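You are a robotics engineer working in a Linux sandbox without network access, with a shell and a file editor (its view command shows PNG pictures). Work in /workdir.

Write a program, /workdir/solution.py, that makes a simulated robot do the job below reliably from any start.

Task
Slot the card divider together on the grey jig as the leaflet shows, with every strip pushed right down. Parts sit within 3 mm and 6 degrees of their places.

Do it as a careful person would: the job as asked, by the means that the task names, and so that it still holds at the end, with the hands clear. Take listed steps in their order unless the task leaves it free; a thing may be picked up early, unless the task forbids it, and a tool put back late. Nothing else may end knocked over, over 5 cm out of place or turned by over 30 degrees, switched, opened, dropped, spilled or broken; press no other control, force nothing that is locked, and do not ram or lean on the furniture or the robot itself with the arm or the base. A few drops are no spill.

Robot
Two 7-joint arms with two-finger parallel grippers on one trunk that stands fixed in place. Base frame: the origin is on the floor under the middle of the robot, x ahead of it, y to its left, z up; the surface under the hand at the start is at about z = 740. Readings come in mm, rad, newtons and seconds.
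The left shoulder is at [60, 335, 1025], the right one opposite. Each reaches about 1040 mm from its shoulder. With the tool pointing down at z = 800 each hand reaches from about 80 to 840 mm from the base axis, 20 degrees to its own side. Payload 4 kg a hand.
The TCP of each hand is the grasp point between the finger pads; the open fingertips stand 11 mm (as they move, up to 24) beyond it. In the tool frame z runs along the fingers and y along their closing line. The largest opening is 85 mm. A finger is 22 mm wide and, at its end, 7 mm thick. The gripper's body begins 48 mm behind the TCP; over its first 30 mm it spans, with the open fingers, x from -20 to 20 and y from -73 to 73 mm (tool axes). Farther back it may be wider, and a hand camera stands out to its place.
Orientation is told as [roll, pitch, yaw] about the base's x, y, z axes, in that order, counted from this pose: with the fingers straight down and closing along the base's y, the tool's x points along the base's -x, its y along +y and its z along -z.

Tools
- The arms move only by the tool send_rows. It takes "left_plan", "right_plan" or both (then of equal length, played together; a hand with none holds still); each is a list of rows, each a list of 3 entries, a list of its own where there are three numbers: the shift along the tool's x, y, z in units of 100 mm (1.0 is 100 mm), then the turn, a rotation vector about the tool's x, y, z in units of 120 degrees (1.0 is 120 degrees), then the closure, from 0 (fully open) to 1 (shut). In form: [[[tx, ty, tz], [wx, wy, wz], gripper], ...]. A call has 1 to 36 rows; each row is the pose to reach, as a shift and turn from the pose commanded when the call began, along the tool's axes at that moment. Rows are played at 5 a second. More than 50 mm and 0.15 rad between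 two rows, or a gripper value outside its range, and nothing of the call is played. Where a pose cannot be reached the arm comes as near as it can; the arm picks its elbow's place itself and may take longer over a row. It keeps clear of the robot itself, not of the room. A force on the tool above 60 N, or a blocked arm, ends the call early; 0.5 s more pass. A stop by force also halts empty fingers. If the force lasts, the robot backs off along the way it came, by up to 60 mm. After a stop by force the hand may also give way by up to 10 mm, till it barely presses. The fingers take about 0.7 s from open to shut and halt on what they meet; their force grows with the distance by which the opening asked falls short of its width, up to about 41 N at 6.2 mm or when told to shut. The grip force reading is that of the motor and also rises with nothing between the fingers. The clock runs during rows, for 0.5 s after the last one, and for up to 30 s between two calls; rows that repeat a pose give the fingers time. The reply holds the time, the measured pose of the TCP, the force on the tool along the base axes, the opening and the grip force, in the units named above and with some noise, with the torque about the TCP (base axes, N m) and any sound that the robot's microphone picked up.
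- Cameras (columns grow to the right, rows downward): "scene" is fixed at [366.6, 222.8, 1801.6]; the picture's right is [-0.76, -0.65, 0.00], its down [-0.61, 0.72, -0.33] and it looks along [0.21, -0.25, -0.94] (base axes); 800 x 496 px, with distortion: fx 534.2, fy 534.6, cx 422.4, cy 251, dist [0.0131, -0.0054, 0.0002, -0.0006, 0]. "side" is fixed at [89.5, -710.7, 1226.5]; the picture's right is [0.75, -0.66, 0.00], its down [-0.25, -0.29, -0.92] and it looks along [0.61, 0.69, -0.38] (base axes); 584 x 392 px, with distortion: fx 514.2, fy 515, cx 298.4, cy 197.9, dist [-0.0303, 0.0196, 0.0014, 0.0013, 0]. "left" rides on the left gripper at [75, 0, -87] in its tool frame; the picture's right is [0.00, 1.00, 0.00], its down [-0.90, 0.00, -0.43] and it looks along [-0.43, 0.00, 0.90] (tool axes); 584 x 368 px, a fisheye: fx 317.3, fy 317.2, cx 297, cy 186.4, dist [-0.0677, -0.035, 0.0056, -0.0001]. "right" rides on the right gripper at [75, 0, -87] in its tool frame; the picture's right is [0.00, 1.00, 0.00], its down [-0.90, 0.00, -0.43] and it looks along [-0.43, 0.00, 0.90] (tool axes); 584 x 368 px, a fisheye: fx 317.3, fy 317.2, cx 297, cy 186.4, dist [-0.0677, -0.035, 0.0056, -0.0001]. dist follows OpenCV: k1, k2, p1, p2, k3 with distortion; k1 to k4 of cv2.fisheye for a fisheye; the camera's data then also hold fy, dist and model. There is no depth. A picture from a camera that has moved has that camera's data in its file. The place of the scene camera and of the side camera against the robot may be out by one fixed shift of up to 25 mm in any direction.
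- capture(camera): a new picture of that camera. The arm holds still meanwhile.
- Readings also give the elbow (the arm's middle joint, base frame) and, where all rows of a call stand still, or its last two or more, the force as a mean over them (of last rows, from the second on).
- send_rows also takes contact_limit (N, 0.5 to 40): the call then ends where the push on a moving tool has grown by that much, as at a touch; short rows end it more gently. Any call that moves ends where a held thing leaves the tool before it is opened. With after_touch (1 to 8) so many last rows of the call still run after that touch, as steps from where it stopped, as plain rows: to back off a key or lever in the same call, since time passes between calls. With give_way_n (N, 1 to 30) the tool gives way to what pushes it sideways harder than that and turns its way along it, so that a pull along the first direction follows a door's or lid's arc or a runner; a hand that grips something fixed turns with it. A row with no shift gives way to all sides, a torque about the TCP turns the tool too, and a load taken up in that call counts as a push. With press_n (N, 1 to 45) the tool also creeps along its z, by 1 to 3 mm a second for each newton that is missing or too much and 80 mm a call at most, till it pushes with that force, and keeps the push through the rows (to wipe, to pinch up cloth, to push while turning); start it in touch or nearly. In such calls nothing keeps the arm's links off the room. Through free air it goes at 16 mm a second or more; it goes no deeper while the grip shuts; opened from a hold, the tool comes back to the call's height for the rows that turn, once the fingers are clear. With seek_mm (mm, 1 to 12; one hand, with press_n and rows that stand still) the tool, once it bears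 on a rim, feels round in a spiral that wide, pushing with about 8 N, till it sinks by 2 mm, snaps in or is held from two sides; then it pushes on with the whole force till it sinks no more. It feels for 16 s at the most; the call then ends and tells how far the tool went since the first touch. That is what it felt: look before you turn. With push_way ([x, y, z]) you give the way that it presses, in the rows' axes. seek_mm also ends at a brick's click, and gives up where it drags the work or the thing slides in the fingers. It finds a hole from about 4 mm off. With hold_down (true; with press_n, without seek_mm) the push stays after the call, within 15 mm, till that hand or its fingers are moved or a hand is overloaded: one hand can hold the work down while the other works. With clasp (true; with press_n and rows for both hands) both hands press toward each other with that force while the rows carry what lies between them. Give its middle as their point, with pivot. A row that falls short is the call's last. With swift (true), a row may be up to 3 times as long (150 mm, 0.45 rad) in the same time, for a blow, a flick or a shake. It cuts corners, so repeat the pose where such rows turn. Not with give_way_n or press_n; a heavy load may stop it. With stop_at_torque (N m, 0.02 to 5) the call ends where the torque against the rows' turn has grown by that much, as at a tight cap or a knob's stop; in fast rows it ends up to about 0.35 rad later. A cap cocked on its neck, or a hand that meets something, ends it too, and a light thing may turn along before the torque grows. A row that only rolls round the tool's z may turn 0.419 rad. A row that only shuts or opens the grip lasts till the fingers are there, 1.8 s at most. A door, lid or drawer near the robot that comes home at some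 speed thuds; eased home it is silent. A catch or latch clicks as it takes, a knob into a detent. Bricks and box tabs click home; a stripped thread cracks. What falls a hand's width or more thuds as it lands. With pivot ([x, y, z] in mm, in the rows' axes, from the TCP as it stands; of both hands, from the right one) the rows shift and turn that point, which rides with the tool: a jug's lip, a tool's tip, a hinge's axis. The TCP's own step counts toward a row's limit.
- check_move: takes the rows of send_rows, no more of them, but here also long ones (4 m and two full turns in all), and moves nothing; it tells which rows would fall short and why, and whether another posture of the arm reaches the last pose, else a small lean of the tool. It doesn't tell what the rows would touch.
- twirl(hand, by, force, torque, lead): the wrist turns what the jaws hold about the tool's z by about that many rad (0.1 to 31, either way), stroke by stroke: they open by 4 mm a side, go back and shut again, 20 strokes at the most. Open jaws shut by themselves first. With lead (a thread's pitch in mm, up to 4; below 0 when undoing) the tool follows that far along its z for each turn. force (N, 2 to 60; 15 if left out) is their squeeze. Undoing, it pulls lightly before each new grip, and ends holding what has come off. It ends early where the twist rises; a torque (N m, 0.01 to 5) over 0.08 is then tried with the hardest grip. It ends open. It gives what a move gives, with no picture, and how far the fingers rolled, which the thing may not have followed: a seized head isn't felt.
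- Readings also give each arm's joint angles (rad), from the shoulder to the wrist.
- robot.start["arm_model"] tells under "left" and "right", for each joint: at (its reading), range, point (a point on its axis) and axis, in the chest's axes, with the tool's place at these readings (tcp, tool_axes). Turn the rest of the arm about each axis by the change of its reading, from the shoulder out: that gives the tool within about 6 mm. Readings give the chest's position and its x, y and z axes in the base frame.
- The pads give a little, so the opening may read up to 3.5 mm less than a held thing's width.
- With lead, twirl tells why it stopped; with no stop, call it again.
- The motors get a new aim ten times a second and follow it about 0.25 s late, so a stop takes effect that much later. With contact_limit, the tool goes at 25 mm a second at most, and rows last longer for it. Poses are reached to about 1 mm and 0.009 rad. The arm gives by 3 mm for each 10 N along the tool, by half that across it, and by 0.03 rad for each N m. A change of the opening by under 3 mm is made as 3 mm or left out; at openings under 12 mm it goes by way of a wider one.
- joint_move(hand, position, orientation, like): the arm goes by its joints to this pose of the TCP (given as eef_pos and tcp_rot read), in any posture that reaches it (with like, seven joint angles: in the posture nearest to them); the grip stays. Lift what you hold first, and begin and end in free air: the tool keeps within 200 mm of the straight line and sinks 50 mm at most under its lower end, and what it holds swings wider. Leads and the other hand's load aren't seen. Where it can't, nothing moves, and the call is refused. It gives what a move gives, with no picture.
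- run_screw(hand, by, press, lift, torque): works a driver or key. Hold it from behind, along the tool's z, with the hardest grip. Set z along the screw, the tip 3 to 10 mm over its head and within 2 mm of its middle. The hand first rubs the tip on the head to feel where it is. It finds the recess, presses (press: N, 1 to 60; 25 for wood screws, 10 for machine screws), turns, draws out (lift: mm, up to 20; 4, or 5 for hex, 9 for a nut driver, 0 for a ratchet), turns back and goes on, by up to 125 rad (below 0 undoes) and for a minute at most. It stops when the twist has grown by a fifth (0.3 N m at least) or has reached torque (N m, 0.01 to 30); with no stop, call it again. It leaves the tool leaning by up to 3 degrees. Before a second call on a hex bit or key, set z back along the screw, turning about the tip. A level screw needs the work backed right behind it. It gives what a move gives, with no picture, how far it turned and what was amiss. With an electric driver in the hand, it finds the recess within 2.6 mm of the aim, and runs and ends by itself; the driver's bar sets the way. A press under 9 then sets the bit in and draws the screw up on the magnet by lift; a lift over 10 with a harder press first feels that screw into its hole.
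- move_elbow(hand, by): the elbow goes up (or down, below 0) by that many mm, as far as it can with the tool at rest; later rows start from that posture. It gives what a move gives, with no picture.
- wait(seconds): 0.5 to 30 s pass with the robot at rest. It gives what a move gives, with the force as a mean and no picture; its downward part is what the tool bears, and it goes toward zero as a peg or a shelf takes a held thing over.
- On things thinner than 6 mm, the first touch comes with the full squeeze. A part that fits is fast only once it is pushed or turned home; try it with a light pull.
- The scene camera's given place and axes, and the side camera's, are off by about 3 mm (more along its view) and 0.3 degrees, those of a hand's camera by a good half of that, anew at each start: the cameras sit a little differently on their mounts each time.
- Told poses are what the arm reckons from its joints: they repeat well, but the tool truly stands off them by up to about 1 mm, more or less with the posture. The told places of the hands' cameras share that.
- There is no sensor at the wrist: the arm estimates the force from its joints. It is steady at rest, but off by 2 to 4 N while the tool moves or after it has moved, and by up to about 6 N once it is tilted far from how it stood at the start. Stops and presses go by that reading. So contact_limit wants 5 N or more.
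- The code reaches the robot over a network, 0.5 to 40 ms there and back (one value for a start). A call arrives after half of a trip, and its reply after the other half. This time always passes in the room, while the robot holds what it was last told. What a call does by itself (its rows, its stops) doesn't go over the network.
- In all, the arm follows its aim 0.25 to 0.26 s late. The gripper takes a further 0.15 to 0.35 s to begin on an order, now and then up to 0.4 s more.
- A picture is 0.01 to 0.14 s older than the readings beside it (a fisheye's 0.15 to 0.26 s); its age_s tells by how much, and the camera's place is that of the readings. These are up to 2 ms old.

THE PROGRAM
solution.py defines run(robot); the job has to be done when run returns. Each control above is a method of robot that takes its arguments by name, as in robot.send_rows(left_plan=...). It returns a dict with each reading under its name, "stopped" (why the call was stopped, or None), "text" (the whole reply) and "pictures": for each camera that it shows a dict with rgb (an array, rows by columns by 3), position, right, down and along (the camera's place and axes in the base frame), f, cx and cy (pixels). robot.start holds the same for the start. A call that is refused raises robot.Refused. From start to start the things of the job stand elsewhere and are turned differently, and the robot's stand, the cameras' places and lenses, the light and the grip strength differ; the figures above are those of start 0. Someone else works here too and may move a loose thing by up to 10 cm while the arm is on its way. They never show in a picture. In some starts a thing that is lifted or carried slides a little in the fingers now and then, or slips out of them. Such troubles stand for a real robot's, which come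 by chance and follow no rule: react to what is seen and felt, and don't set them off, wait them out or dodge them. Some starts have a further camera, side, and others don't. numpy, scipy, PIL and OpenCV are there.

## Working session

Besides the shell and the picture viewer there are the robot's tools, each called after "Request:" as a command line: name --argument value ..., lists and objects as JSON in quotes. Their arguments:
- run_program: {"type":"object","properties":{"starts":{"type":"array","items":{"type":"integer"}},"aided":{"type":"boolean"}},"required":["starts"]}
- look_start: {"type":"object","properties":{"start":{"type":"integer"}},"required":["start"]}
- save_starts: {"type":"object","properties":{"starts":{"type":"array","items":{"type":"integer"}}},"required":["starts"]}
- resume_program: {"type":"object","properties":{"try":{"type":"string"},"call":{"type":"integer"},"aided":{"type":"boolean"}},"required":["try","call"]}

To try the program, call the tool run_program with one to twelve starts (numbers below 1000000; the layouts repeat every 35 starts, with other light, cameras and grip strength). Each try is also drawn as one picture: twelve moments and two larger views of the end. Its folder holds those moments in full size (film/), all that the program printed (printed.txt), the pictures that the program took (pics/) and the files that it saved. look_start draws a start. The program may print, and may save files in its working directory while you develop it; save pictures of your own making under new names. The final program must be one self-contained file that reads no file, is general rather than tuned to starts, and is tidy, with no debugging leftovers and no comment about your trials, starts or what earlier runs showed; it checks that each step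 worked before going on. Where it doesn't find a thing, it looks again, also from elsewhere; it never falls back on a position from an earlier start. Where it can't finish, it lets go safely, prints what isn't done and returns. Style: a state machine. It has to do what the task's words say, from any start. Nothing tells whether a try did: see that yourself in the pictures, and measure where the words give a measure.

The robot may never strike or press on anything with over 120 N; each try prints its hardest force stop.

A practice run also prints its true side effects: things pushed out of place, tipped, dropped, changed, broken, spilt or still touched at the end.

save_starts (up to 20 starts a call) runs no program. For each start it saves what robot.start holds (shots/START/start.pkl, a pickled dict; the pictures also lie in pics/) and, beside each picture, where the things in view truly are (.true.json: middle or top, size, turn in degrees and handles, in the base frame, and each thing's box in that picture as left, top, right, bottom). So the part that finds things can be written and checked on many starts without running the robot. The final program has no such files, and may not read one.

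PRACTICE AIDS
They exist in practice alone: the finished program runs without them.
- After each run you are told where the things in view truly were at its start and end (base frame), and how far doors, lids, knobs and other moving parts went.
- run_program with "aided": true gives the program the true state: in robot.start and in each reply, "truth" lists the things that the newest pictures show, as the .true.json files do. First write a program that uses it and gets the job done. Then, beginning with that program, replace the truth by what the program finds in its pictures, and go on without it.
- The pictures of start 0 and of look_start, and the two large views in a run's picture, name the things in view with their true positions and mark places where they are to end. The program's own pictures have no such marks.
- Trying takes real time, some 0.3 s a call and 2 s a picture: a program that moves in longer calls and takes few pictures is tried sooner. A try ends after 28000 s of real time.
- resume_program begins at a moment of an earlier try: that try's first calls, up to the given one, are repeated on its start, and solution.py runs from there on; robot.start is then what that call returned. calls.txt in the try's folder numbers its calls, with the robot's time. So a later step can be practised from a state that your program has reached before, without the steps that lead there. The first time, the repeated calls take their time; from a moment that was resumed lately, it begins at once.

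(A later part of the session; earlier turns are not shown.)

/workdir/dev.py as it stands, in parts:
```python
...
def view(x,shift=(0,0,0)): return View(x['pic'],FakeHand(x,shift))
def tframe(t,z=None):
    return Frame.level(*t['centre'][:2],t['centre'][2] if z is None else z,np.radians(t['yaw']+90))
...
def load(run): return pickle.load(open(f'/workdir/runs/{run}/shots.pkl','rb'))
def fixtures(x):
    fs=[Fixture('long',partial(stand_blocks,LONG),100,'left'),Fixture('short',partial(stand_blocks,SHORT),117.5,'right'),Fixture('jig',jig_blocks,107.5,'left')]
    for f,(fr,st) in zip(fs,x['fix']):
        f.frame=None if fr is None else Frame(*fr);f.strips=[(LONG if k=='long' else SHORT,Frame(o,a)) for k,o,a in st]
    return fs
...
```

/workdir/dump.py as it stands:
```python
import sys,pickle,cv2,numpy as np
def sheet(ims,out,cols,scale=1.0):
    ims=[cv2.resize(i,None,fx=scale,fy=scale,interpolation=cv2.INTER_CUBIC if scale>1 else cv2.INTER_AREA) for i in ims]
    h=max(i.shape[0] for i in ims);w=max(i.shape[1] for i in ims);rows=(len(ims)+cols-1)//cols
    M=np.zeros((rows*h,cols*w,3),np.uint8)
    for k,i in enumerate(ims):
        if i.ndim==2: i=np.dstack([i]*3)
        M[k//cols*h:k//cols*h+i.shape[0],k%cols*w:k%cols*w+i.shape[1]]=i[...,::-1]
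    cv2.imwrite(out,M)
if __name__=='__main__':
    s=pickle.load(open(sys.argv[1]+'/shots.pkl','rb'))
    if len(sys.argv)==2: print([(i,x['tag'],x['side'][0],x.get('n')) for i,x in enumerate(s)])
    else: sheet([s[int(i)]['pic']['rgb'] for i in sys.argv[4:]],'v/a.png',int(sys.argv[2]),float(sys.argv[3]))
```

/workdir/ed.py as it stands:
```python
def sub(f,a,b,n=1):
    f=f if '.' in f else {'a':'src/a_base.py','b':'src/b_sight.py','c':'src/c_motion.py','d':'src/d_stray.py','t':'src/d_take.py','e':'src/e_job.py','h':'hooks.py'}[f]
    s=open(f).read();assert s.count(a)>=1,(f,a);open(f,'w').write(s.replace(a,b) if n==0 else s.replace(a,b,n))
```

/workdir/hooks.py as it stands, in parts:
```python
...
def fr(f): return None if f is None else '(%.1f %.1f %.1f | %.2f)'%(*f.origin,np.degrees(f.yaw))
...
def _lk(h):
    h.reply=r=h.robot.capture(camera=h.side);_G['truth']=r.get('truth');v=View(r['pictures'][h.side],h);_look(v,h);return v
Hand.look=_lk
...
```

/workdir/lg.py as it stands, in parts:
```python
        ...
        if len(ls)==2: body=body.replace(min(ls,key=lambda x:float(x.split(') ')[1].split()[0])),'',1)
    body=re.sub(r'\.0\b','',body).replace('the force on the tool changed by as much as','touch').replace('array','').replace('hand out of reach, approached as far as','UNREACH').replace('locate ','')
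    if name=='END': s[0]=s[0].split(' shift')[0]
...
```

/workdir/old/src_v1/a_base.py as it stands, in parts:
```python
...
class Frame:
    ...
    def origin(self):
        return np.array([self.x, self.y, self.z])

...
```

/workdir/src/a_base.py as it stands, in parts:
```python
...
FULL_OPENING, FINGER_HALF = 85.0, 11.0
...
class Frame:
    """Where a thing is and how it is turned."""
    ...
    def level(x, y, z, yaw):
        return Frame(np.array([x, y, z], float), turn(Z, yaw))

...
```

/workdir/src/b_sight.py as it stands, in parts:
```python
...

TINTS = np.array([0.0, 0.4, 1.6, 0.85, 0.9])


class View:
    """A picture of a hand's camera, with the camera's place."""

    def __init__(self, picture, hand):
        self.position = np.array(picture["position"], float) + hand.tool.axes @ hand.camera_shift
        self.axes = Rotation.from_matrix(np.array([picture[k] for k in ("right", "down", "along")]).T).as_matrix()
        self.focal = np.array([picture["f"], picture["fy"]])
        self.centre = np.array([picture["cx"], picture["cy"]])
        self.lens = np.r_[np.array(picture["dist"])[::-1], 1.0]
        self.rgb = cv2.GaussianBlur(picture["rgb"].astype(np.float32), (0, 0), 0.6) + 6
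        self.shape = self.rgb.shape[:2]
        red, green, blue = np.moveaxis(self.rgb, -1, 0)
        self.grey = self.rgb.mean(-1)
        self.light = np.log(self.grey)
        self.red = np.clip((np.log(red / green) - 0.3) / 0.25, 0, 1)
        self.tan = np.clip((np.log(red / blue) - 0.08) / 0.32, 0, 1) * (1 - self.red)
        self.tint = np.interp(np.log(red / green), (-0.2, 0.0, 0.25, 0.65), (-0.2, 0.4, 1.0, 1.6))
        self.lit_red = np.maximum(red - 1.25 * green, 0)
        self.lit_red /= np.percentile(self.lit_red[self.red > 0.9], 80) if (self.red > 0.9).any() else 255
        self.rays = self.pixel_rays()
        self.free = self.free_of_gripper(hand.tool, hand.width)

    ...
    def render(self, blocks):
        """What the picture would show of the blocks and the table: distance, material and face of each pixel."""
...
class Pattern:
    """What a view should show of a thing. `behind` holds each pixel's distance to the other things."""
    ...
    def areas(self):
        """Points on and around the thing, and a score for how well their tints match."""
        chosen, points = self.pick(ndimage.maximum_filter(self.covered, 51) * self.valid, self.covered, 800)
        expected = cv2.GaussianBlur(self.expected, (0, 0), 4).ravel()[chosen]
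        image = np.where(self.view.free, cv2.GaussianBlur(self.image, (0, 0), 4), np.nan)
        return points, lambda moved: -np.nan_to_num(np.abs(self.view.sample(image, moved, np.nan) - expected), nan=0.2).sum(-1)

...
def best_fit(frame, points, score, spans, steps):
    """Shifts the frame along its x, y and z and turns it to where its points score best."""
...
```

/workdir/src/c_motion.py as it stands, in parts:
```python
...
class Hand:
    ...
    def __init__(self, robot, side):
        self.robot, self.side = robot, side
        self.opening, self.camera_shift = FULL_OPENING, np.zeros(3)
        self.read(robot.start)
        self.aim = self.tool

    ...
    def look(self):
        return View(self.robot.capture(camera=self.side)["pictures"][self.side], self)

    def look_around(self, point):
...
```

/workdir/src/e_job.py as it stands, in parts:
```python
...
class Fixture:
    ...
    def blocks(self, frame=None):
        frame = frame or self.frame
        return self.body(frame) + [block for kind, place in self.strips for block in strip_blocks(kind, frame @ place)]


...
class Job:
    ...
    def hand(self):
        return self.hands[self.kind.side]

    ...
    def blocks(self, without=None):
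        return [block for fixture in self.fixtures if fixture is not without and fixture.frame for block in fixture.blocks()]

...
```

View /workdir/v/a.png

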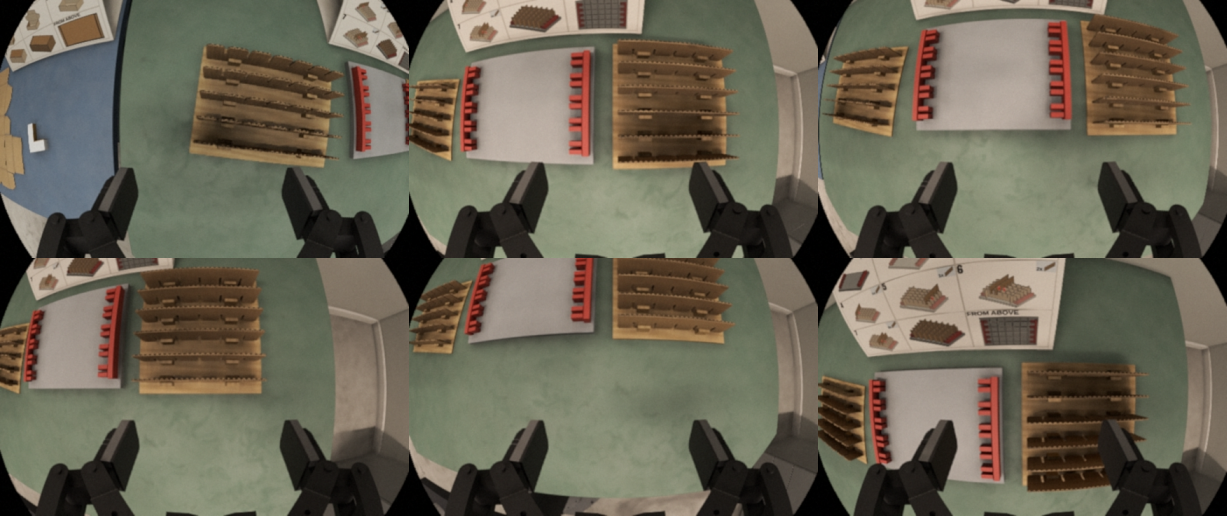

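```bash
cd /workdir && cat dev.py; cat > t20.py <<'E'
import pickle,glob,numpy as np,cv2,sys
np.set_printoptions(precision=2,suppress=True,linewidth=200)
for f in sorted(glob.glob('runs/*/shots.pkl')):
    if not f[5:8] in('017','019','021','025','036','037'): continue
    S=pickle.load(open(f,'rb'))
    for side in('left','right'):
        E=[]
        for s in S:
            if s['side']!=side: continue
            rgb=cv2.GaussianBlur(s['pic']['rgb'].astype(np.float32),(0,0),2)[20:300:3,100:484:3]+6
            L=np.log(rgb.reshape(-1,3));L=L[L[:,1]>np.log(40)];g=L[:,1]-(L[:,0]+L[:,2])/2
            sel=L[g>np.percentile(g,85)];E.append([*np.median(sel[:,[0,2]]-sel[:,[1]],0),np.exp(np.median(sel[:,1]))])
        if E: E=np.array(E);print(f[5:17],side[0],len(E),'first',E[0],'med',np.median(E,0),'sd',E.std(0)[:2],'range r/g',E[:,0].min().round(2),E[:,0].max().round(2))
E
python t20.py
```

```text
"""Offline helpers (development only)."""
import glob,pickle,sys
for f in sorted(glob.glob('/workdir/src/[a-y]*.py')): exec(compile(open(f).read(),f,'exec'))
from dump import sheet
np.set_printoptions(precision=2,suppress=True,linewidth=200)
class FakeHand:
    def __init__(s,x,shift=(0,0,0)):
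        s.tool=Frame(x['at'],x['axes']);s.camera_shift=np.array(x.get('shift',shift),float);s.width=x.get('width',3 if x['tag'] in('grip','hover') else 85)
def view(x,shift=(0,0,0)): return View(x['pic'],FakeHand(x,shift))
def tframe(t,z=None):
    return Frame.level(*t['centre'][:2],t['centre'][2] if z is None else z,np.radians(t['yaw']+90))
def tblocks(truth):
    b=[]
    for t in truth:
        n=t['name']
        if n=='divider jig': b+=jig_blocks(tframe(t,740))
        elif 'stand' in n: b+=stand_blocks(LONG if 'long' in n else SHORT,tframe(t,740))
        elif 'strip' in n and t['tilt']<3: b+=strip_blocks(LONG if 'long' in n else SHORT,tframe(t))
    return b
def load(run): return pickle.load(open(f'/workdir/runs/{run}/shots.pkl','rb'))
def fixtures(x):
    fs=[Fixture('long',partial(stand_blocks,LONG),100,'left'),Fixture('short',partial(stand_blocks,SHORT),117.5,'right'),Fixture('jig',jig_blocks,107.5,'left')]
    for f,(fr,st) in zip(fs,x['fix']):
        f.frame=None if fr is None else Frame(*fr);f.strips=[(LONG if k=='long' else SHORT,Frame(o,a)) for k,o,a in st]
    return fs
def likely(x,kind):
    fs=fixtures(x);st=fs[0 if kind is LONG else 1];n=x['n'];off=(LONG.places+SHORT.places)[n]
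    return [st.frame@Frame.level(row,0,41,0) for row in kind.rows[:len(kind.rows)-len(st.strips)]]+[fs[2].frame@place_on_jig(kind,off)]
017_start201 l 30 first [ -0.13  -0.22 151.79] med [ -0.13  -0.22 151.79] sd [0.02 0.01] range r/g -0.14 -0.07
017_start201 r 15 first [ -0.16  -0.21 119.44] med [ -0.12  -0.2  137.3 ] sd [0.02 0.01] range r/g -0.16 -0.11
017_start202 l 30 first [ -0.2   -0.07 149.15] med [ -0.19  -0.07 153.54] sd [0.02 0.01] range r/g -0.2 -0.14
017_start202 r 25 first [ -0.18  -0.07 142.08] med [ -0.15  -0.04 155.03] sd [0.06 0.05] range r/g -0.18 0.15
017_start203 l 22 first [ -0.23  -0.1  169.48] med [ -0.2   -0.09 169.73] sd [0.01 0.01] range r/g -0.23 -0.17
017_start203 r 3 first [ -0.2   -0.12 148.74] med [ -0.17  -0.11 157.39] sd [0.03 0.02] range r/g -0.2 -0.14
017_start204 l 21 first [ -0.17  -0.12 122.56] med [ -0.17  -0.12 136.48] sd [0.01 0.01] range r/g -0.18 -0.14
017_start204 r 5 first [ -0.16  -0.16 125.1 ] med [ -0.13  -0.15 128.66] sd [0.02 0.01] range r/g -0.16 -0.11
017_start205 l 34 first [ -0.1  -0.1 167.6] med [ -0.11  -0.11 166.35] sd [0.01 0.01] range r/g -0.13 -0.08
017_start205 r 17 first [ -0.16  -0.12 117.22] med [ -0.13  -0.1  158.09] sd [0.02 0.01] range r/g -0.17 -0.11
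017_start206 l 28 first [ -0.11  -0.19 123.37] med [ -0.09  -0.18 140.45] sd [0.01 0.01] range r/g -0.11 -0.06
017_start206 r 5 first [ -0.13  -0.17 139.01] med [ -0.1   -0.17 139.01] sd [0.02 0.01] range r/g -0.13 -0.09
017_start207 l 24 first [ -0.17  -0.15 149.02] med [ -0.16  -0.14 166.27] sd [0.01 0.01] range r/g -0.17 -0.12
017_start207 r 5 first [ -0.14  -0.16 132.29] med [ -0.12  -0.14 136.73] sd [0.01 0.01] range r/g -0.14 -0.1
017_start208 l 31 first [ -0.19  -0.09 146.68] med [ -0.18  -0.08 142.35] sd [0.01 0.01] range r/g -0.2 -0.14
017_start208 r 3 first [ -0.17  -0.11 129.38] med [ -0.17  -0.1  158.46] sd [0.03 0.02] range r/g -0.17 -0.11
021_start103 l 49 first [ -0.16  -0.09 132.79] med [ -0.14  -0.08 150.7 ] sd [0.02 0.01] range r/g -0.17 -0.07
021_start103 r 29 first [ -0.16  -0.12 145.42] med [ -0.12  -0.09 163.46] sd [0.06 0.04] range r/g -0.16 0.16
021_start211 l 37 first [ -0.17  -0.18 138.52] med [ -0.14  -0.17 157.59] sd [0.03 0.02] range r/g -0.17 0.02
021_start211 r 29 first [ -0.11  -0.24 146.21] med [ -0.08  -0.21 164.72] sd [0.05 0.04] range r/g -0.11 0.2
021_start212 l 56 first [ -0.21  -0.1  153.71] med [ -0.18  -0.09 151.39] sd [0.01 0.01] range r/g -0.21 -0.15
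021_start212 r 5 first [ -0.18  -0.15 125.66] med [ -0.16  -0.13 134.39] sd [0.02 0.01] range r/g -0.18 -0.14
025_start208 l 244 first [ -0.19  -0.09 146.53] med [ -0.16  -0.07 157.14] sd [0.01 0.01] range r/g -0.2 -0.14
025_start208 r 6 first [ -0.18  -0.11 129.44] med [ -0.17  -0.1  158.37] sd [0.02 0.01] range r/g -0.18 -0.11
025_start211 l 45 first [ -0.17  -0.18 138.37] med [ -0.13  -0.17 155.19] sd [0.05 0.03] range r/g -0.17 0.18
025_start211 r 69 first [ -0.11  -0.24 146.18] med [ -0.08  -0.21 161.92] sd [0.05 0.04] range r/g -0.11 0.24
036_start401 l 61 first [ -0.15  -0.13 134.  ] med [ -0.15  -0.13 138.03] sd [0.05 0.02] range r/g -0.16 0.2
036_start401 r 63 first [ -0.17  -0.13 129.02] med [ -0.16  -0.13 148.7 ] sd [0.04 0.03] range r/g -0.18 0.15
036_start402 l 55 first [ -0.19  -0.13 118.13] med [ -0.19  -0.12 137.62] sd [0.05 0.02] range r/g -0.2 0.15
036_start402 r 60 first [ -0.18  -0.15 122.4 ] med [ -0.15  -0.14 149.21] sd [0.04 0.03] range r/g -0.18 0.15
036_start403 l 67 first [ -0.22  -0.12 123.16] med [ -0.21  -0.12 135.91] sd [0.04 0.02] range r/g -0.22 0.13
036_start403 r 79 first [ -0.19  -0.14 121.16] med [ -0.17  -0.13 139.02] sd [0.04 0.03] range r/g -0.2 0.15
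036_start404 l 79 first [ -0.21  -0.13 112.89] med [ -0.2   -0.13 125.66] sd [0.03 0.02] range r/g -0.21 0.09
036_start404 r 90 first [ -0.16  -0.16 113.66] med [ -0.16  -0.16 132.18] sd [0.04 0.02] range r/g -0.17 0.17
037_start405 l 176 first [ -0.17  -0.12 133.3 ] med [ -0.16  -0.11 150.58] sd [0.03 0.02] range r/g -0.17 0.19
037_start405 r 6 first [ -0.18  -0.15 134.49] med [ -0.16  -0.14 138.06] sd [0.02 0.01] range r/g -0.18 -0.13
037_start406 l 162 first [ -0.18  -0.11 168.86] med [ -0.17  -0.1  171.35] sd [0.03 0.02] range r/g -0.21 0.15
037_start406 r 96 first [ -0.13  -0.16 151.94] med [ -0.07  -0.12 170.94] sd [0.06 0.05] range r/g -0.13 0.27
037_start407 l 153 first [ -0.22  -0.03 140.04] med [ -0.22  -0.03 135.45] sd [0.03 0.02] range r/g -0.23 0.13
037_start407 r 73 first [ -0.23  -0.04 111.43] med [ -0.22  -0.03 140.06] sd [0.06 0.04] range r/g -0.24 0.14
037_start408 l 37 first [ -0.12  -0.19 135.97] med [ -0.11  -0.19 150.02] sd [0.01 0.01] range r/g -0.12 -0.09
037_start408 r 11 first [ -0.12  -0.21 137.39] med [ -0.1   -0.2  137.54] sd [0.02 0.01] range r/g -0.13 -0.08
037_start409 l 86 first [ -0.13  -0.13 174.54] med [ -0.11  -0.12 173.66] sd [0.04 0.02] range r/g -0.15 0.2
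037_start409 r 151 first [ -0.19  -0.13 146.12] med [ -0.15  -0.1  177.96] sd [0.04 0.03] range r/g -0.19 0.13
037_start410 l 1 first [ -0.12  -0.18 112.3 ] med [ -0.12  -0.18 112.3 ] sd [0. 0.] range r/g -0.12 -0.12
037_start410 r 5 first [ -0.07  -0.19 112.28] med [ -0.07  -0.19 112.28] sd [0.01 0.  ] range r/g -0.08 -0.06
037_start411 l 81 first [ -0.19  -0.15 145.74] med [ -0.18  -0.14 153.41] sd [0.04 0.02] range r/g -0.19 0.13
037_start411 r 113 first [ -0.15  -0.14 135.9 ] med [ -0.13  -0.12 151.72] sd [0.04 0.03] range r/g -0.16 0.17
037_start412 l 83 first [ -0.14  -0.19 158.17] med [ -0.14  -0.19 162.32] sd [0.01 0.02] range r/g -0.16 -0.11
037_start412 r 92 first [ -0.09  -0.2  107.  ] med [ -0.09  -0.2  131.87] sd [0.03 0.03] range r/g -0.1 0.2
```

```bash
cd /workdir && python - <<'E'
from ed import sub
sub('b','''TINTS = np.array([0.0, 0.4, 1.6, 0.85, 0.9])

''','''TINTS = np.array([0.0, 0.4, 1.6, 0.85, 0.9])
TABLE_COLOUR = np.array([-0.16, 0.0, -0.14])


def white_balance(rgb):
    """The gains that give the green table, which has to fill a good part of the picture, its usual colour."""
    colours = np.log(cv2.GaussianBlur(rgb.astype(np.float32), (0, 0), 2)[20:300, 100:-100] + 6).reshape(-1, 3)
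    colours = colours[colours[:, 1] > np.log(40)]
    greenness = colours @ [-0.5, 1, -0.5]
    table = np.median(colours[greenness > np.percentile(greenness, 85)], axis=0)
    return np.exp(TABLE_COLOUR - table + table[1]).astype(np.float32)

''')
sub('b','(0, 0), 0.6) + 6','(0, 0), 0.6) * hand.gains + 6')
sub('c','''        self.opening, self.camera_shift = FULL_OPENING, np.zeros(3)
''','''        self.opening, self.camera_shift, self.gains = FULL_OPENING, np.zeros(3), None
''')
sub('c','''        return View(self.robot.capture(camera=self.side)["pictures"][self.side], self)
''','''        picture = self.robot.capture(camera=self.side)["pictures"][self.side]
        if self.gains is None:
            self.gains = white_balance(picture["rgb"])
        return View(picture, self)
''')
sub('h',"v=View(r['pictures'][h.side],h);","\n    if h.gains is None: h.gains=white_balance(r['pictures'][h.side]['rgb'])\n    v=View(r['pictures'][h.side],h);")
sub('dev.py',"s.tool=Frame","s.gains=x.get('gains',1);s.tool=Frame")
sub('dev.py',"def load(run): return pickle.load(open(f'/workdir/runs/{run}/shots.pkl','rb'))","""def load(run):
    S=pickle.load(open(f'/workdir/runs/{run}/shots.pkl','rb'));G={}
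    for x in S:
        if x['side'] not in G: G[x['side']]=white_balance(x['pic']['rgb'])
        x['gains']=G[x['side']]
    return S""")
sub('b',"nan=0.2)","nan=UNSEEN)")
sub('b',"TABLE_COLOUR =","UNSEEN = 0.2\nTABLE_COLOUR =")
E
cat > t21.py <<'E'
import dev,sys
from dev import *
runs=[f.split('/')[1] for f in sorted(glob.glob('runs/*/shots.pkl')) if f[5:8] in('017','021','036','037')]
rng=np.random.default_rng(0)
for run in runs[int(sys.argv[1])::2]:
    S=load(run);out=[]
    for i,x in enumerate(S[:7]):
        if not(x['tag']=='survey' and i<4 or i==6 and x['tag']=='calibrate'): continue
        v=view(x);fs=fixtures(x);f=fs[2] if x['tag']!='survey' else fs[x['side']=='right']
        nm={'long':'long strip stand','short':'short strip stand','jig':'divider jig'}[f.name]
        T=[t for t in x['truth'] if t['name']==nm]
        if not T: continue
        T=tframe(T[0],740);oth=[b for g in fs if g is not f and g.frame for b in g.blocks()];beh=v.render(oth)[0]
        g=Frame.level(*(T.origin[:2]+rng.uniform(-130,130,2)),740,0);r=[]
        for U in(.2,.3,.4):
            dev.UNSEEN=U;fr=g
            for spans,steps in [((200,200,0,0.45),(16,16,1,0.15)),((48,48,0,0.1),(8,8,1,0.1))]: fr=best_fit(fr,*Pattern(v,f.blocks(fr),beh).areas(),spans,steps)
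            r.append('%.0f'%np.linalg.norm(fr.origin-T.origin))
        p,sc=Pattern(v,f.blocks(T),beh).areas()
        out.append('%s %s (%.2f)'%(f.name[0],'/'.join(r),-sc(p)/len(p)))
    print(run,' '.join(out),flush=True)
E
export OMP_NUM_THREADS=1; (python t21.py 0 > /tmp/a & python t21.py 1 > /tmp/b; wait); sort /tmp/a /tmp/b
```

```text
017_start201 l 2/2/2 (0.06) s 4/4/4 (0.08) j 2/2/2 (0.06)
017_start202 l 2/2/2 (0.06) s 2/2/2 (0.10) j 1/1/2 (0.06)
017_start203 l 1/1/1 (0.07) s 3/3/3 (0.13) j 0/0/1 (0.07)
017_start204 l 5/5/5 (0.12) s 1/1/1 (0.09) j 2/2/2 (0.05)
017_start205 l 3/3/3 (0.10) s 2/2/3 (0.14) j 0/0/0 (0.08)
017_start206 l 2/2/2 (0.11) s 3/3/3 (0.06) j 1/2/0 (0.07)
017_start207 l 1/1/1 (0.13) s 2/2/3 (0.10) j 2/2/2 (0.05)
017_start208 l 2/2/2 (0.07) s 1/1/1 (0.13) j 1/1/1 (0.05)
021_start103 l 1/1/1 (0.06) s 2/2/2 (0.12) j 1/1/1 (0.05)
021_start211 l 10/10/9 (0.13) s 3/4/4 (0.16) j 2/2/2 (0.05)
021_start212 l 2/3/3 (0.06) s 4/4/4 (0.10) j 1/1/1 (0.07)
036_start401 l 1/1/1 (0.06) s 1/1/1 (0.06) j 1/1/1 (0.05)
036_start402 l 1/1/1 (0.06) s 1/2/2 (0.10) j 1/1/1 (0.06)
036_start403 l 2/2/2 (0.10) s 2/2/2 (0.06) j 1/1/1 (0.06)
036_start404 l 2/3/3 (0.05) s 1/1/1 (0.14) j 0/0/0 (0.07)
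037_start405 l 1/1/1 (0.12) s 0/0/0 (0.07) j 1/1/1 (0.05)
037_start406 l 6/8/8 (0.09) s 4/4/4 (0.10) j 1/1/1 (0.11)
037_start407 l 10/13/5 (0.09) s 3/3/4 (0.08) j 2/2/2 (0.07)
037_start408 l 4/3/3 (0.07) s 3/3/3 (0.10) j 2/1/1 (0.06)
037_start409 l 4/4/4 (0.15) s 1/1/2 (0.06) j 1/1/1 (0.05)
037_start410 l 1/1/1 (0.08) s 0/0/0 (0.05) s 6/6/1 (0.09) s 1/1/1 (0.10)
037_start411 l 6/6/6 (0.09) s 4/4/3 (0.07) j 3/3/3 (0.05)
037_start412 l 4/4/4 (0.10) s 3/3/3 (0.09) j 1/1/1 (0.09)
```

```bash
cd /workdir && python - <<'E'
from ed import sub
sub('b',"nan=UNSEEN)","nan=0.3)")
sub('b',"UNSEEN = 0.2\n","")
E
awk '/CARRY n=3/,/GIVE_UP/' runs/037_start405/log.txt | grep -v -E "^ *(\[unw .\])? *locate.*763.0|vac" | sed -E 's/^[ 0-9.-]*strip/  strip/; s/the force on the tool changed by as much as/touch/; s/\.0\b//g; s/ cpu=[0-9]+//' | cut -c1-165 | head -48
```

```text
CARRY n=3 t=383
    stop l  the held thing left the tool; the commanded  at [545.8 231.8 867.5] goal [470.26 -83.25 883.1 ] F [0.3 0.  0.3] w 0
SEARCH n=3 t=385
    locate #57 (661.1 230.1 741.5 | 2.37) 0.67 true [662, 229, 755] yaw 2 tilt 0 z [740, 770]
  strip #59-63 0.79 [627.9 226.4 773.1] yaw 2.6 pitch 0.8 up 92 | true [628, 227, 771] yaw 2 tilt 90 z [770, 773]
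TAKE n=3 t=414
    pinch (array([ 7., 10., 36.]), 'op 28', 'tilt', array([  3., -62.,   0.]), 'head 272')
SET_DOWN n=3 t=456
    lowered dz 24.1
SET_DOWN n=3 t=470
    lowered dz 24.2
SET_DOWN n=3 t=483
    lowered dz 24.1
NEXT_STRIP n=3 t=500
 [unw l]    locate #65 (656.6 229.2 740 | 1.94) 0.57 true [657, 229, 755] yaw 2 tilt 0 z [740, 770]
    slide -4.9 -0.07 (580.8 221.7 781 | 1.94) true [541, 226, 757] yaw 2 tilt 116 z [740, 774]
SEARCH n=3 t=518
    locate #66 (656.2 229.5 741 | 2.00) 0.63 true [657, 229, 755] yaw 2 tilt 0 z [740, 770]
  strip #68-72 1.41 [541.7 225.5 758.1] yaw 1.8 pitch 0.6 up 114.8 | true [541, 226, 757] yaw 2 tilt 116 z [740, 774]
TAKE n=3 t=548
    pinch None
    drag [-15. -28. -50.] [-127.    9.    0.] push
SEARCH n=3 t=577
    locate #73 (655.9 228.9 741 | 2.11) 0.65 true [657, 229, 755] yaw 2 tilt 0 z [740, 770]
  strip #75-79 1.48 [534.1 225.7 746.5] yaw 1.2 pitch 0.3 up 96.5 | true [534, 226, 745] yaw 1 tilt 96 z [740, 750]
TAKE n=3 t=603
    pinch None
    drag [ 0. 34. -0.] [-120.   66.    0.] press
    stop l  touch  at [533.  260.  770.9] goal [533.36 259.57 760.94] F [ 0.5 -1.5  2.2] w 0
SEARCH n=3 t=638
    locate #80 (656.2 229.5 741.5 | 2.17) 0.63 true [657, 229, 755] yaw 2 tilt 0 z [740, 770]
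  strip #82-86 1.46 [533.7 227.  746.8] yaw -179.2 pitch 0.2 up 96.3 | true [534, 226, 745] yaw 1 tilt 96 z [740, 750]
TAKE n=3 t=666
    pinch None
    drag [-0.  0. -0.] [-65. -46.   0.] press
    stop l  touch  at [534.3 226.  770.8] goal [533.66 226.99 761.01] F [ 0.8 -0.8  2.8] w 0
SEARCH n=3 t=697
    locate #87 (656.2 229.5 740 | 2.17) 0.63 true [657, 229, 755] yaw 2 tilt 0 z [740, 770]
  strip #89-93 1.49 [533.3 226.3 746.7] yaw -179.5 pitch -0.1 up 96.2 | true [533, 225, 745] yaw 1 tilt 96 z [740, 750]
TAKE n=3 t=725
    pinch None
    drag [ -0. -68.  -0.] [-113.   47.    0.] press
    stop l  touch  at [532.1 294.7 771.7] goal [532.65 293.99 761.05] F [ 0.3 -0.7  2.5] w 0
SEARCH n=3 t=759
    locate #94 (656.1 228.4 741.5 | 2.07) 0.64 true [657, 229, 755] yaw 2 tilt 0 z [740, 770]
  strip #96-100 1.53 [532.4 226.1 745.6] yaw 0.1 pitch 0.1 up 93.8 | true [533, 226, 745] yaw 1 tilt 96 z [740, 750]
SLIDE_OUT n=3 t=786
    corner #101 (313.2 500.6 740 | 130.70) guess (291 469.9 740 | 135.00)
```

```bash
cd /workdir && awk '/CARRY n=9/,/GIVE_UP/' runs/037_start409/log.txt | grep -v -E "^ *(\[unw .\])? *locate.*763.0|vac" | sed -E 's/^[ 0-9.-]*strip/  strip/; s/the force on the tool changed by as much as/touch/; s/\.0\b//g; s/ cpu=[0-9]+//' | cut -c1-165 | head -42
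```

```text
CARRY n=9 t=1181
  FORCED DROP 9 0.37 [ 485.4 -364.4  923.7]
SEARCH n=9 t=1184
    locate #115 (647.3 -423.7 741.5 | -0.14) 0.65 true [648, -424, 755] yaw 0 tilt 0 z [740, 770]
  strip #117-121 0.93 [ 510.  -427.5  743.4] yaw 180 pitch -0.2 up 88.4 | true [509, -428, 745] yaw 0 tilt 84 z [740, 750]
SLIDE_OUT n=9 t=1215
    corner #122 (310.8 -660 740 | -132.85) guess (287.5 -664.2 740 | -135.00)
    locate #123 (509.3 -427.5 744.5 | 179.68) 0.70 true [509, -428, 745] yaw 0 tilt 84 z [740, 750]
    locate #123 (509.6 -428 746 | 179.61) 0.41 true [509, -428, 745] yaw 0 tilt 84 z [740, 750]
    drag [ 0. 28. -0.] [-129.  -26.    0.] press
SLIDE_OUT n=9 t=1254
    locate #124 (314.2 -338.9 734.2 | -160.88) 0.00 true [467, -229, 795] yaw -90 tilt 0 z [760, 830]
    locate #124 (312.6 -332 738.5 | -158.41) 0.00 true [467, -229, 795] yaw -90 tilt 0 z [760, 830]
SEARCH n=9 t=1258
    locate #125 (648 -423.7 740 | -0.14) 0.65 true [648, -424, 755] yaw 0 tilt 0 z [740, 770]
  strip #127-131 0.95 [ 509.7 -427.2  745.8] yaw -0.3 pitch -0.4 up 82.3 | true [509, -428, 745] yaw 0 tilt 84 z [740, 750]
TAKE n=9 t=1286
    pinch None
    drag [-0. -0.  0.] [-43.  45.   0.] press
    stop r  touch  at [ 510.5 -427.7  771.8] goal [ 509.66 -427.19  760.04] F [0.  1.8 1.7] w 0
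SEARCH n=9 t=1327
    locate #132 (648 -423.7 740 | -0.14) 0.66 true [648, -424, 755] yaw 0 tilt 0 z [740, 770]
 [unw r] 0.10 0.17 0.10 0.03 -0.05    strip #134-138 0.88 [ 509.8 -427.3  744.3] yaw 179.5 pitch -0.4 up 86.8 | true [509, -428, 745] yaw 0 tilt 84 z [740, 750]
SLIDE_OUT n=9 t=1360
    locate #139 (508.7 -427.6 743.2 | 179.72) 0.65 true [509, -428, 745] yaw 0 tilt 84 z [740, 750]
    locate #139 (509.5 -427.5 746.5 | 179.86) 0.43 true [509, -428, 745] yaw 0 tilt 84 z [740, 750]
    drag [ 0. 28. -0.] [-128.  -26.    0.] press
SLIDE_OUT n=9 t=1396
    locate #140 (313 -334.2 747.2 | -156.21) 0.00 true [467, -229, 795] yaw -90 tilt 0 z [760, 830]
    locate #140 (312.7 -332.6 738.2 | -156.28) 0.00 true [467, -229, 795] yaw -90 tilt 0 z [760, 830]
SEARCH n=9 t=1399
    locate #141 (648.2 -423.1 741.5 | -0.19) 0.64 true [648, -424, 755] yaw 0 tilt 0 z [740, 770]
 [unw r]    strip #143-147 1.00 [ 509.6 -428.3  745.1] yaw -0.6 pitch 0.2 up 84.6 | true [509, -428, 745] yaw 0 tilt 84 z [740, 750]
SLIDE_OUT n=9 t=1435
    locate #148 (508.5 -427.2 744.5 | -0.07) 0.69 true [509, -428, 745] yaw 0 tilt 84 z [740, 750]
    locate #148 (509 -427.6 746.5 | -0.14) 0.42 true [509, -428, 745] yaw 0 tilt 84 z [740, 750]
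    drag [-0. 28.  0.] [-128.  -26.    0.] press
SLIDE_OUT n=9 t=1472
    locate #149 (305.8 -336.3 741.5 | 29.08) 0.00 true [467, -229, 795] yaw -90 tilt 0 z [760, 830]
    locate #149 (312.4 -333.3 749.2 | 22.77) 0.00 true [467, -229, 795] yaw -90 tilt 0 z [760, 830]
SEARCH n=9 t=1477
    locate #150 (647.7 -423.7 740.5 | -0.02) 0.65 true [648, -424, 755] yaw 0 tilt 0 z [740, 770]
```

```bash
cd /workdir && cat > seg.sh <<'E'
#!/bin/sh
# seg.sh run from-regex to-regex [n]
awk "/$2/,/$3/" /workdir/runs/$1/log.txt | grep -v -E "vac #" | sed -E 's/^[ 0-9.-]*strip/  strip/; s/ ?the force on the tool changed by as much as/touch/; s/\.0\b//g; s/ cpu=[0-9]+//; s/tilt 0 z \[740, 7(70|86)\]//; s/array//g; s/ +/ /g' | cut -c1-165
E
chmod +x seg.sh; ./seg.sh 037_start406 "NEXT_STRIP n=1 " "VERIFY n=1 " | head -64; ./seg.sh 037_start412 "TAKE n=3" "SET_DOWN n=3" | head -24
```

```text
NEXT_STRIP n=1 t=881
 locate #88 (667.6 299.4 740 | -6.56) 0.66 true [667, 300, 755] yaw -7 
 slide 13.5 0.70 (631.4 317.1 781 | -6.56) true [631, 320, 781] yaw -7 tilt 0 z [746, 816]
PICK n=1 t=886
CARRY n=1 t=895
 hold #90 m 0.99 sink -0.2 tilt -0.1 (552.3 -34.4 849.7 | -0.68) true [552, -32, 850] yaw -1 tilt 1 z [814, 885]
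INSERT n=1 t=899
 lowered dz 12.1
 hold #91 m 0.96 sink -0.6 tilt -6 (552.3 -32.8 807.7 | -0.66) true [552, -30, 808] yaw -1 tilt 6 z [760, 856]
CARRY n=1 t=914
 hold #92 m 0.84 sink 2.3 tilt -2.1 (551.8 -36.8 859.5 | -0.50) true [552, -32, 863] yaw 0 tilt 0 z [827, 899]
INSERT n=1 t=922
 lowered dz 9.5
 hold #93 m 0.80 sink -1.9 tilt -9.8 (551.4 -32.3 809.1 | -0.50) true [551, -30, 808] yaw 0 tilt 6 z [760, 856]
SET_DOWN n=1 t=937
 lowered dz 12.6
NEXT_STRIP n=1 t=958
 locate #94 (514.8 -33 740 | -0.56) 0.60 true [513, -34, 763] yaw 0 
 locate #95 (667.4 297.5 740 | -6.56) 0.67 true [667, 298, 755] yaw -7 
 slide 7.3 0.72 (592.7 313.4 781 | -6.56) true [592, 314, 781] yaw -7 tilt 0 z [746, 816]
PICK n=1 t=968
 [unw l]CARRY n=1 t=984
 hold #97 m 0.99 sink 0.2 tilt -0 (553.1 -34.2 848.7 | -0.68) true [553, -33, 849] yaw -1 tilt 0 z [813, 885]
INSERT n=1 t=988
 lowered dz 12.1
 hold #98 m 0.96 sink -0.2 tilt -6.2 (552.6 -33 807.7 | -0.75) true [552, -32, 808] yaw -1 tilt 6 z [760, 856]
CARRY n=1 t=1002
 hold #99 m 0.89 sink 1.4 tilt -4.1 (552.7 -33.8 847.5 | -0.41) true [553, -31, 849] yaw 0 tilt 0 z [814, 885]
INSERT n=1 t=1006
 lowered dz 9.7
 hold #100 m 0.93 sink -0.1 tilt -9.9 (552.3 -34.6 806.5 | -0.41) true [552, -33, 807] yaw 0 tilt 6 z [760, 854]
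SET_DOWN n=1 t=1021
 lowered dz -0.4
NEXT_STRIP n=1 t=1044
 locate #101 (514.4 -33.6 740.2 | -0.44) 0.60 true [513, -34, 763] yaw 0 
 locate #102 (668.6 298.1 740 | -6.99) 0.71 true [668, 297, 755] yaw -7 
 slide 0 0.71 (593.1 307.4 781 | -6.99) true [593, 306, 781] yaw -7 tilt 0 z [746, 816]
PICK n=1 t=1052
CARRY n=1 t=1060
 hold #104 m 0.99 sink -0.2 tilt 0 (552.3 -32.3 850.2 | -0.33) true [552, -33, 850] yaw 0 tilt 0 z [815, 885]
INSERT n=1 t=1064
 lowered dz 0
 hold #105 m 0.99 sink -0 tilt 0 (551.8 -33.7 794.8 | -0.39) true [552, -34, 795] yaw 0 tilt 0 z [760, 830]
PRESS n=1 t=1082
VERIFY n=1 t=1094
TAKE n=3 t=553
 pinch (([ 7., -57., 36.]), 'op 28', 'tilt', ([-60., 1., 0.]), 'head 179')
SEARCH n=3 t=571
 locate #61 (670 341.3 740.5 | 7.63) 0.69 true [670, 341, 755] yaw 7 
 locate #62 (520.7 15.6 739.2 | 0.30) 0.46 true [521, 16, 763] yaw 0 
 locate #62 (521.2 15.7 739 | 0.22) 0.48 true [521, 16, 763] yaw 0 
 [unw l] strip #63-67 1.44 [357.3 486.3 741.8] yaw -89.4 pitch -0.6 up 91.4 | true [357, 487, 741] yaw -89 tilt 90 z [740, 743]
SLIDE_OUT n=3 t=610
 locate #68 (356.9 485.8 743.5 | -89.12) 0.65 true [357, 487, 741] yaw -89 tilt 90 z [740, 743]
 locate #68 (356.2 486 744.5 | -89.11) 0.39 true [357, 487, 741] yaw -89 tilt 90 z [740, 743]
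 drag [ 0. 34. 0.] [-7. 99. 0.] press
SLIDE_OUT n=3 t=638
 locate #69 (351.2 578.5 742.5 | -88.24) 0.65 true [351, 580, 741] yaw -88 tilt 90 z [740, 743]
 locate #69 (350.7 578.3 744.5 | -87.99) 0.40 true [351, 580, 741] yaw -88 tilt 90 z [740, 743]
TAKE n=3 t=641
 pinch (([ 7., -95., 36.]), 'op 28', 'tilt', ([-60., -2., 0.]), 'head 182')
SET_DOWN n=3 t=659
```

```bash
cd /workdir && ./seg.sh 037_start412 "SEARCH n=3" "TAKE n=3" | sed -n 4,36p | grep -v -E "\) 0\.[0-4][0-9] true"; ./seg.sh 037_start406 "SEARCH n=0" "SET_DOWN n=0" | grep -v -E "763|755" | tail -32 | grep -v -E "\) 0\.[0-3][0-9] true"
```

```text
 strip #49-53 1.66 [498.9 342. 742.5] yaw 8 pitch 0.1 up 90.4 | true [499, 342, 741] yaw 8 tilt 90 z [740, 743]
SLIDE_OUT n=3 t=423
 corner #54 (303.4 588.7 740 | 135.00) guess (299.1 582.3 740 | 135.00)
 locate #55 (498.6 342.3 743 | 7.97) 0.67 true [499, 342, 741] yaw 8 tilt 90 z [740, 743]
 drag [ 0. 34. 0.] [-79. 28. 0.] press
SLIDE_OUT n=3 t=459
 locate #56 (427.2 368.7 741.5 | 10.98) 0.64 true [428, 369, 741] yaw 11 tilt 90 z [740, 743]
SLIDE_OUT n=3 t=478
 locate #57 (427.7 369 743 | -59.08) 0.66 true [428, 369, 741] yaw -59 tilt 90 z [740, 743]
SLIDE_OUT n=3 t=494
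 locate #58 (429.4 367.9 743.2 | -90.44) 0.69 true [429, 369, 741] yaw 270 tilt 90 z [740, 743]
 drag [0. 0. 0.] [-79. 217. 0.] press
SLIDE_OUT n=3 t=529
 locate #59 (357.8 569.3 741.5 | -90.79) 0.66 true [358, 569, 741] yaw 269 tilt 90 z [740, 743]
 drag [0. 0. 0.] [-8. 15. 0.] press
SLIDE_OUT n=3 t=548
 locate #60 (352.2 581.5 741.5 | -90.94) 0.67 true [352, 582, 741] yaw 269 tilt 90 z [740, 743]
TAKE n=3 t=553
SEARCH n=3 t=571
 locate #61 (670 341.3 740.5 | 7.63) 0.69 true [670, 341, 755] yaw 7 
 [unw l] strip #63-67 1.44 [357.3 486.3 741.8] yaw -89.4 pitch -0.6 up 91.4 | true [357, 487, 741] yaw -89 tilt 90 z [740, 743]
SLIDE_OUT n=3 t=610
 locate #68 (356.9 485.8 743.5 | -89.12) 0.65 true [357, 487, 741] yaw -89 tilt 90 z [740, 743]
 drag [ 0. 34. 0.] [-7. 99. 0.] press
 drag [ 8. -146. -40.] [-88. 74. 0.] push
SEARCH n=0 t=584
 [unw l] strip #63-67 1.10 [386.4 278.9 741.8] yaw -117 pitch -0.2 up 89.9 | true [385, 279, 741] yaw 63 tilt 90 z [740, 743]
SLIDE_OUT n=0 t=618
 corner #68 (308.3 544.9 740 | 132.85) guess (279.7 537.4 740 | 135.00)
 [unw l] locate #69 (385.5 278.5 743.5 | -117.17) 0.74 true [385, 279, 741] yaw 63 tilt 90 z [740, 743]
 locate #69 (386 278.2 745 | -117.07) 0.41 true [385, 279, 741] yaw 63 tilt 90 z [740, 743]
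SLIDE_OUT n=0 t=651
 locate #70 (386.6 279.2 743.5 | -92.08) 0.74 true [386, 279, 741] yaw 88 tilt 90 z [740, 743]
 locate #70 (386.8 279.2 743.5 | -92.06) 0.43 true [386, 279, 741] yaw 88 tilt 90 z [740, 743]
 drag [ 0. -34. 0.] [-32. 260. 0.] press
SLIDE_OUT n=0 t=678
 locate #71 (383.8 308.6 743 | -92.99) 0.74 true [383, 308, 741] yaw 87 tilt 90 z [740, 743]
 locate #71 (384.1 308.8 744 | -92.89) 0.42 true [383, 308, 741] yaw 87 tilt 90 z [740, 743]
 drag [0. 0. 0.] [-29. 230. 0.] press
SLIDE_OUT n=0 t=706
 locate #72 (378 368.9 743.5 | -93.53) 0.73 true [378, 368, 741] yaw 87 tilt 90 z [740, 743]
 locate #72 (378 368.6 744 | -93.57) 0.40 true [378, 368, 741] yaw 87 tilt 90 z [740, 743]
 drag [ 0. -34. -0.] [-23. 170. 0.] press
SLIDE_OUT n=0 t=734
 locate #73 (357.2 527.6 743 | -96.37) 0.73 true [357, 527, 741] yaw 84 tilt 90 z [740, 743]
 locate #73 (357.2 527.6 743 | -96.48) 0.41 true [357, 527, 741] yaw 84 tilt 90 z [740, 743]
TAKE n=0 t=737
 pinch (([ 9., -56., 34.]), 'op 33', 'tilt', ([-46., -20., 0.]), 'head 203')
SEARCH n=0 t=749
 [unw l] strip #76-80 1.09 [358.1 541.1 741.7] yaw -91.5 pitch 0.3 up 89.7 | true [358, 540, 741] yaw 89 tilt 90 z [740, 743]
SLIDE_OUT n=0 t=786
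 locate #81 (359 540.6 741.5 | -91.15) 0.71 true [358, 540, 741] yaw 89 tilt 90 z [740, 743]
 locate #81 (358.5 540.6 744.5 | -91.56) 0.40 true [358, 540, 741] yaw 89 tilt 90 z [740, 743]
TAKE n=0 t=797
 pinch (([ 7., -105., 36.]), 'op 28', 'tilt', ([-58., -14., 0.]), 'head 194')
SET_DOWN n=0 t=810
```

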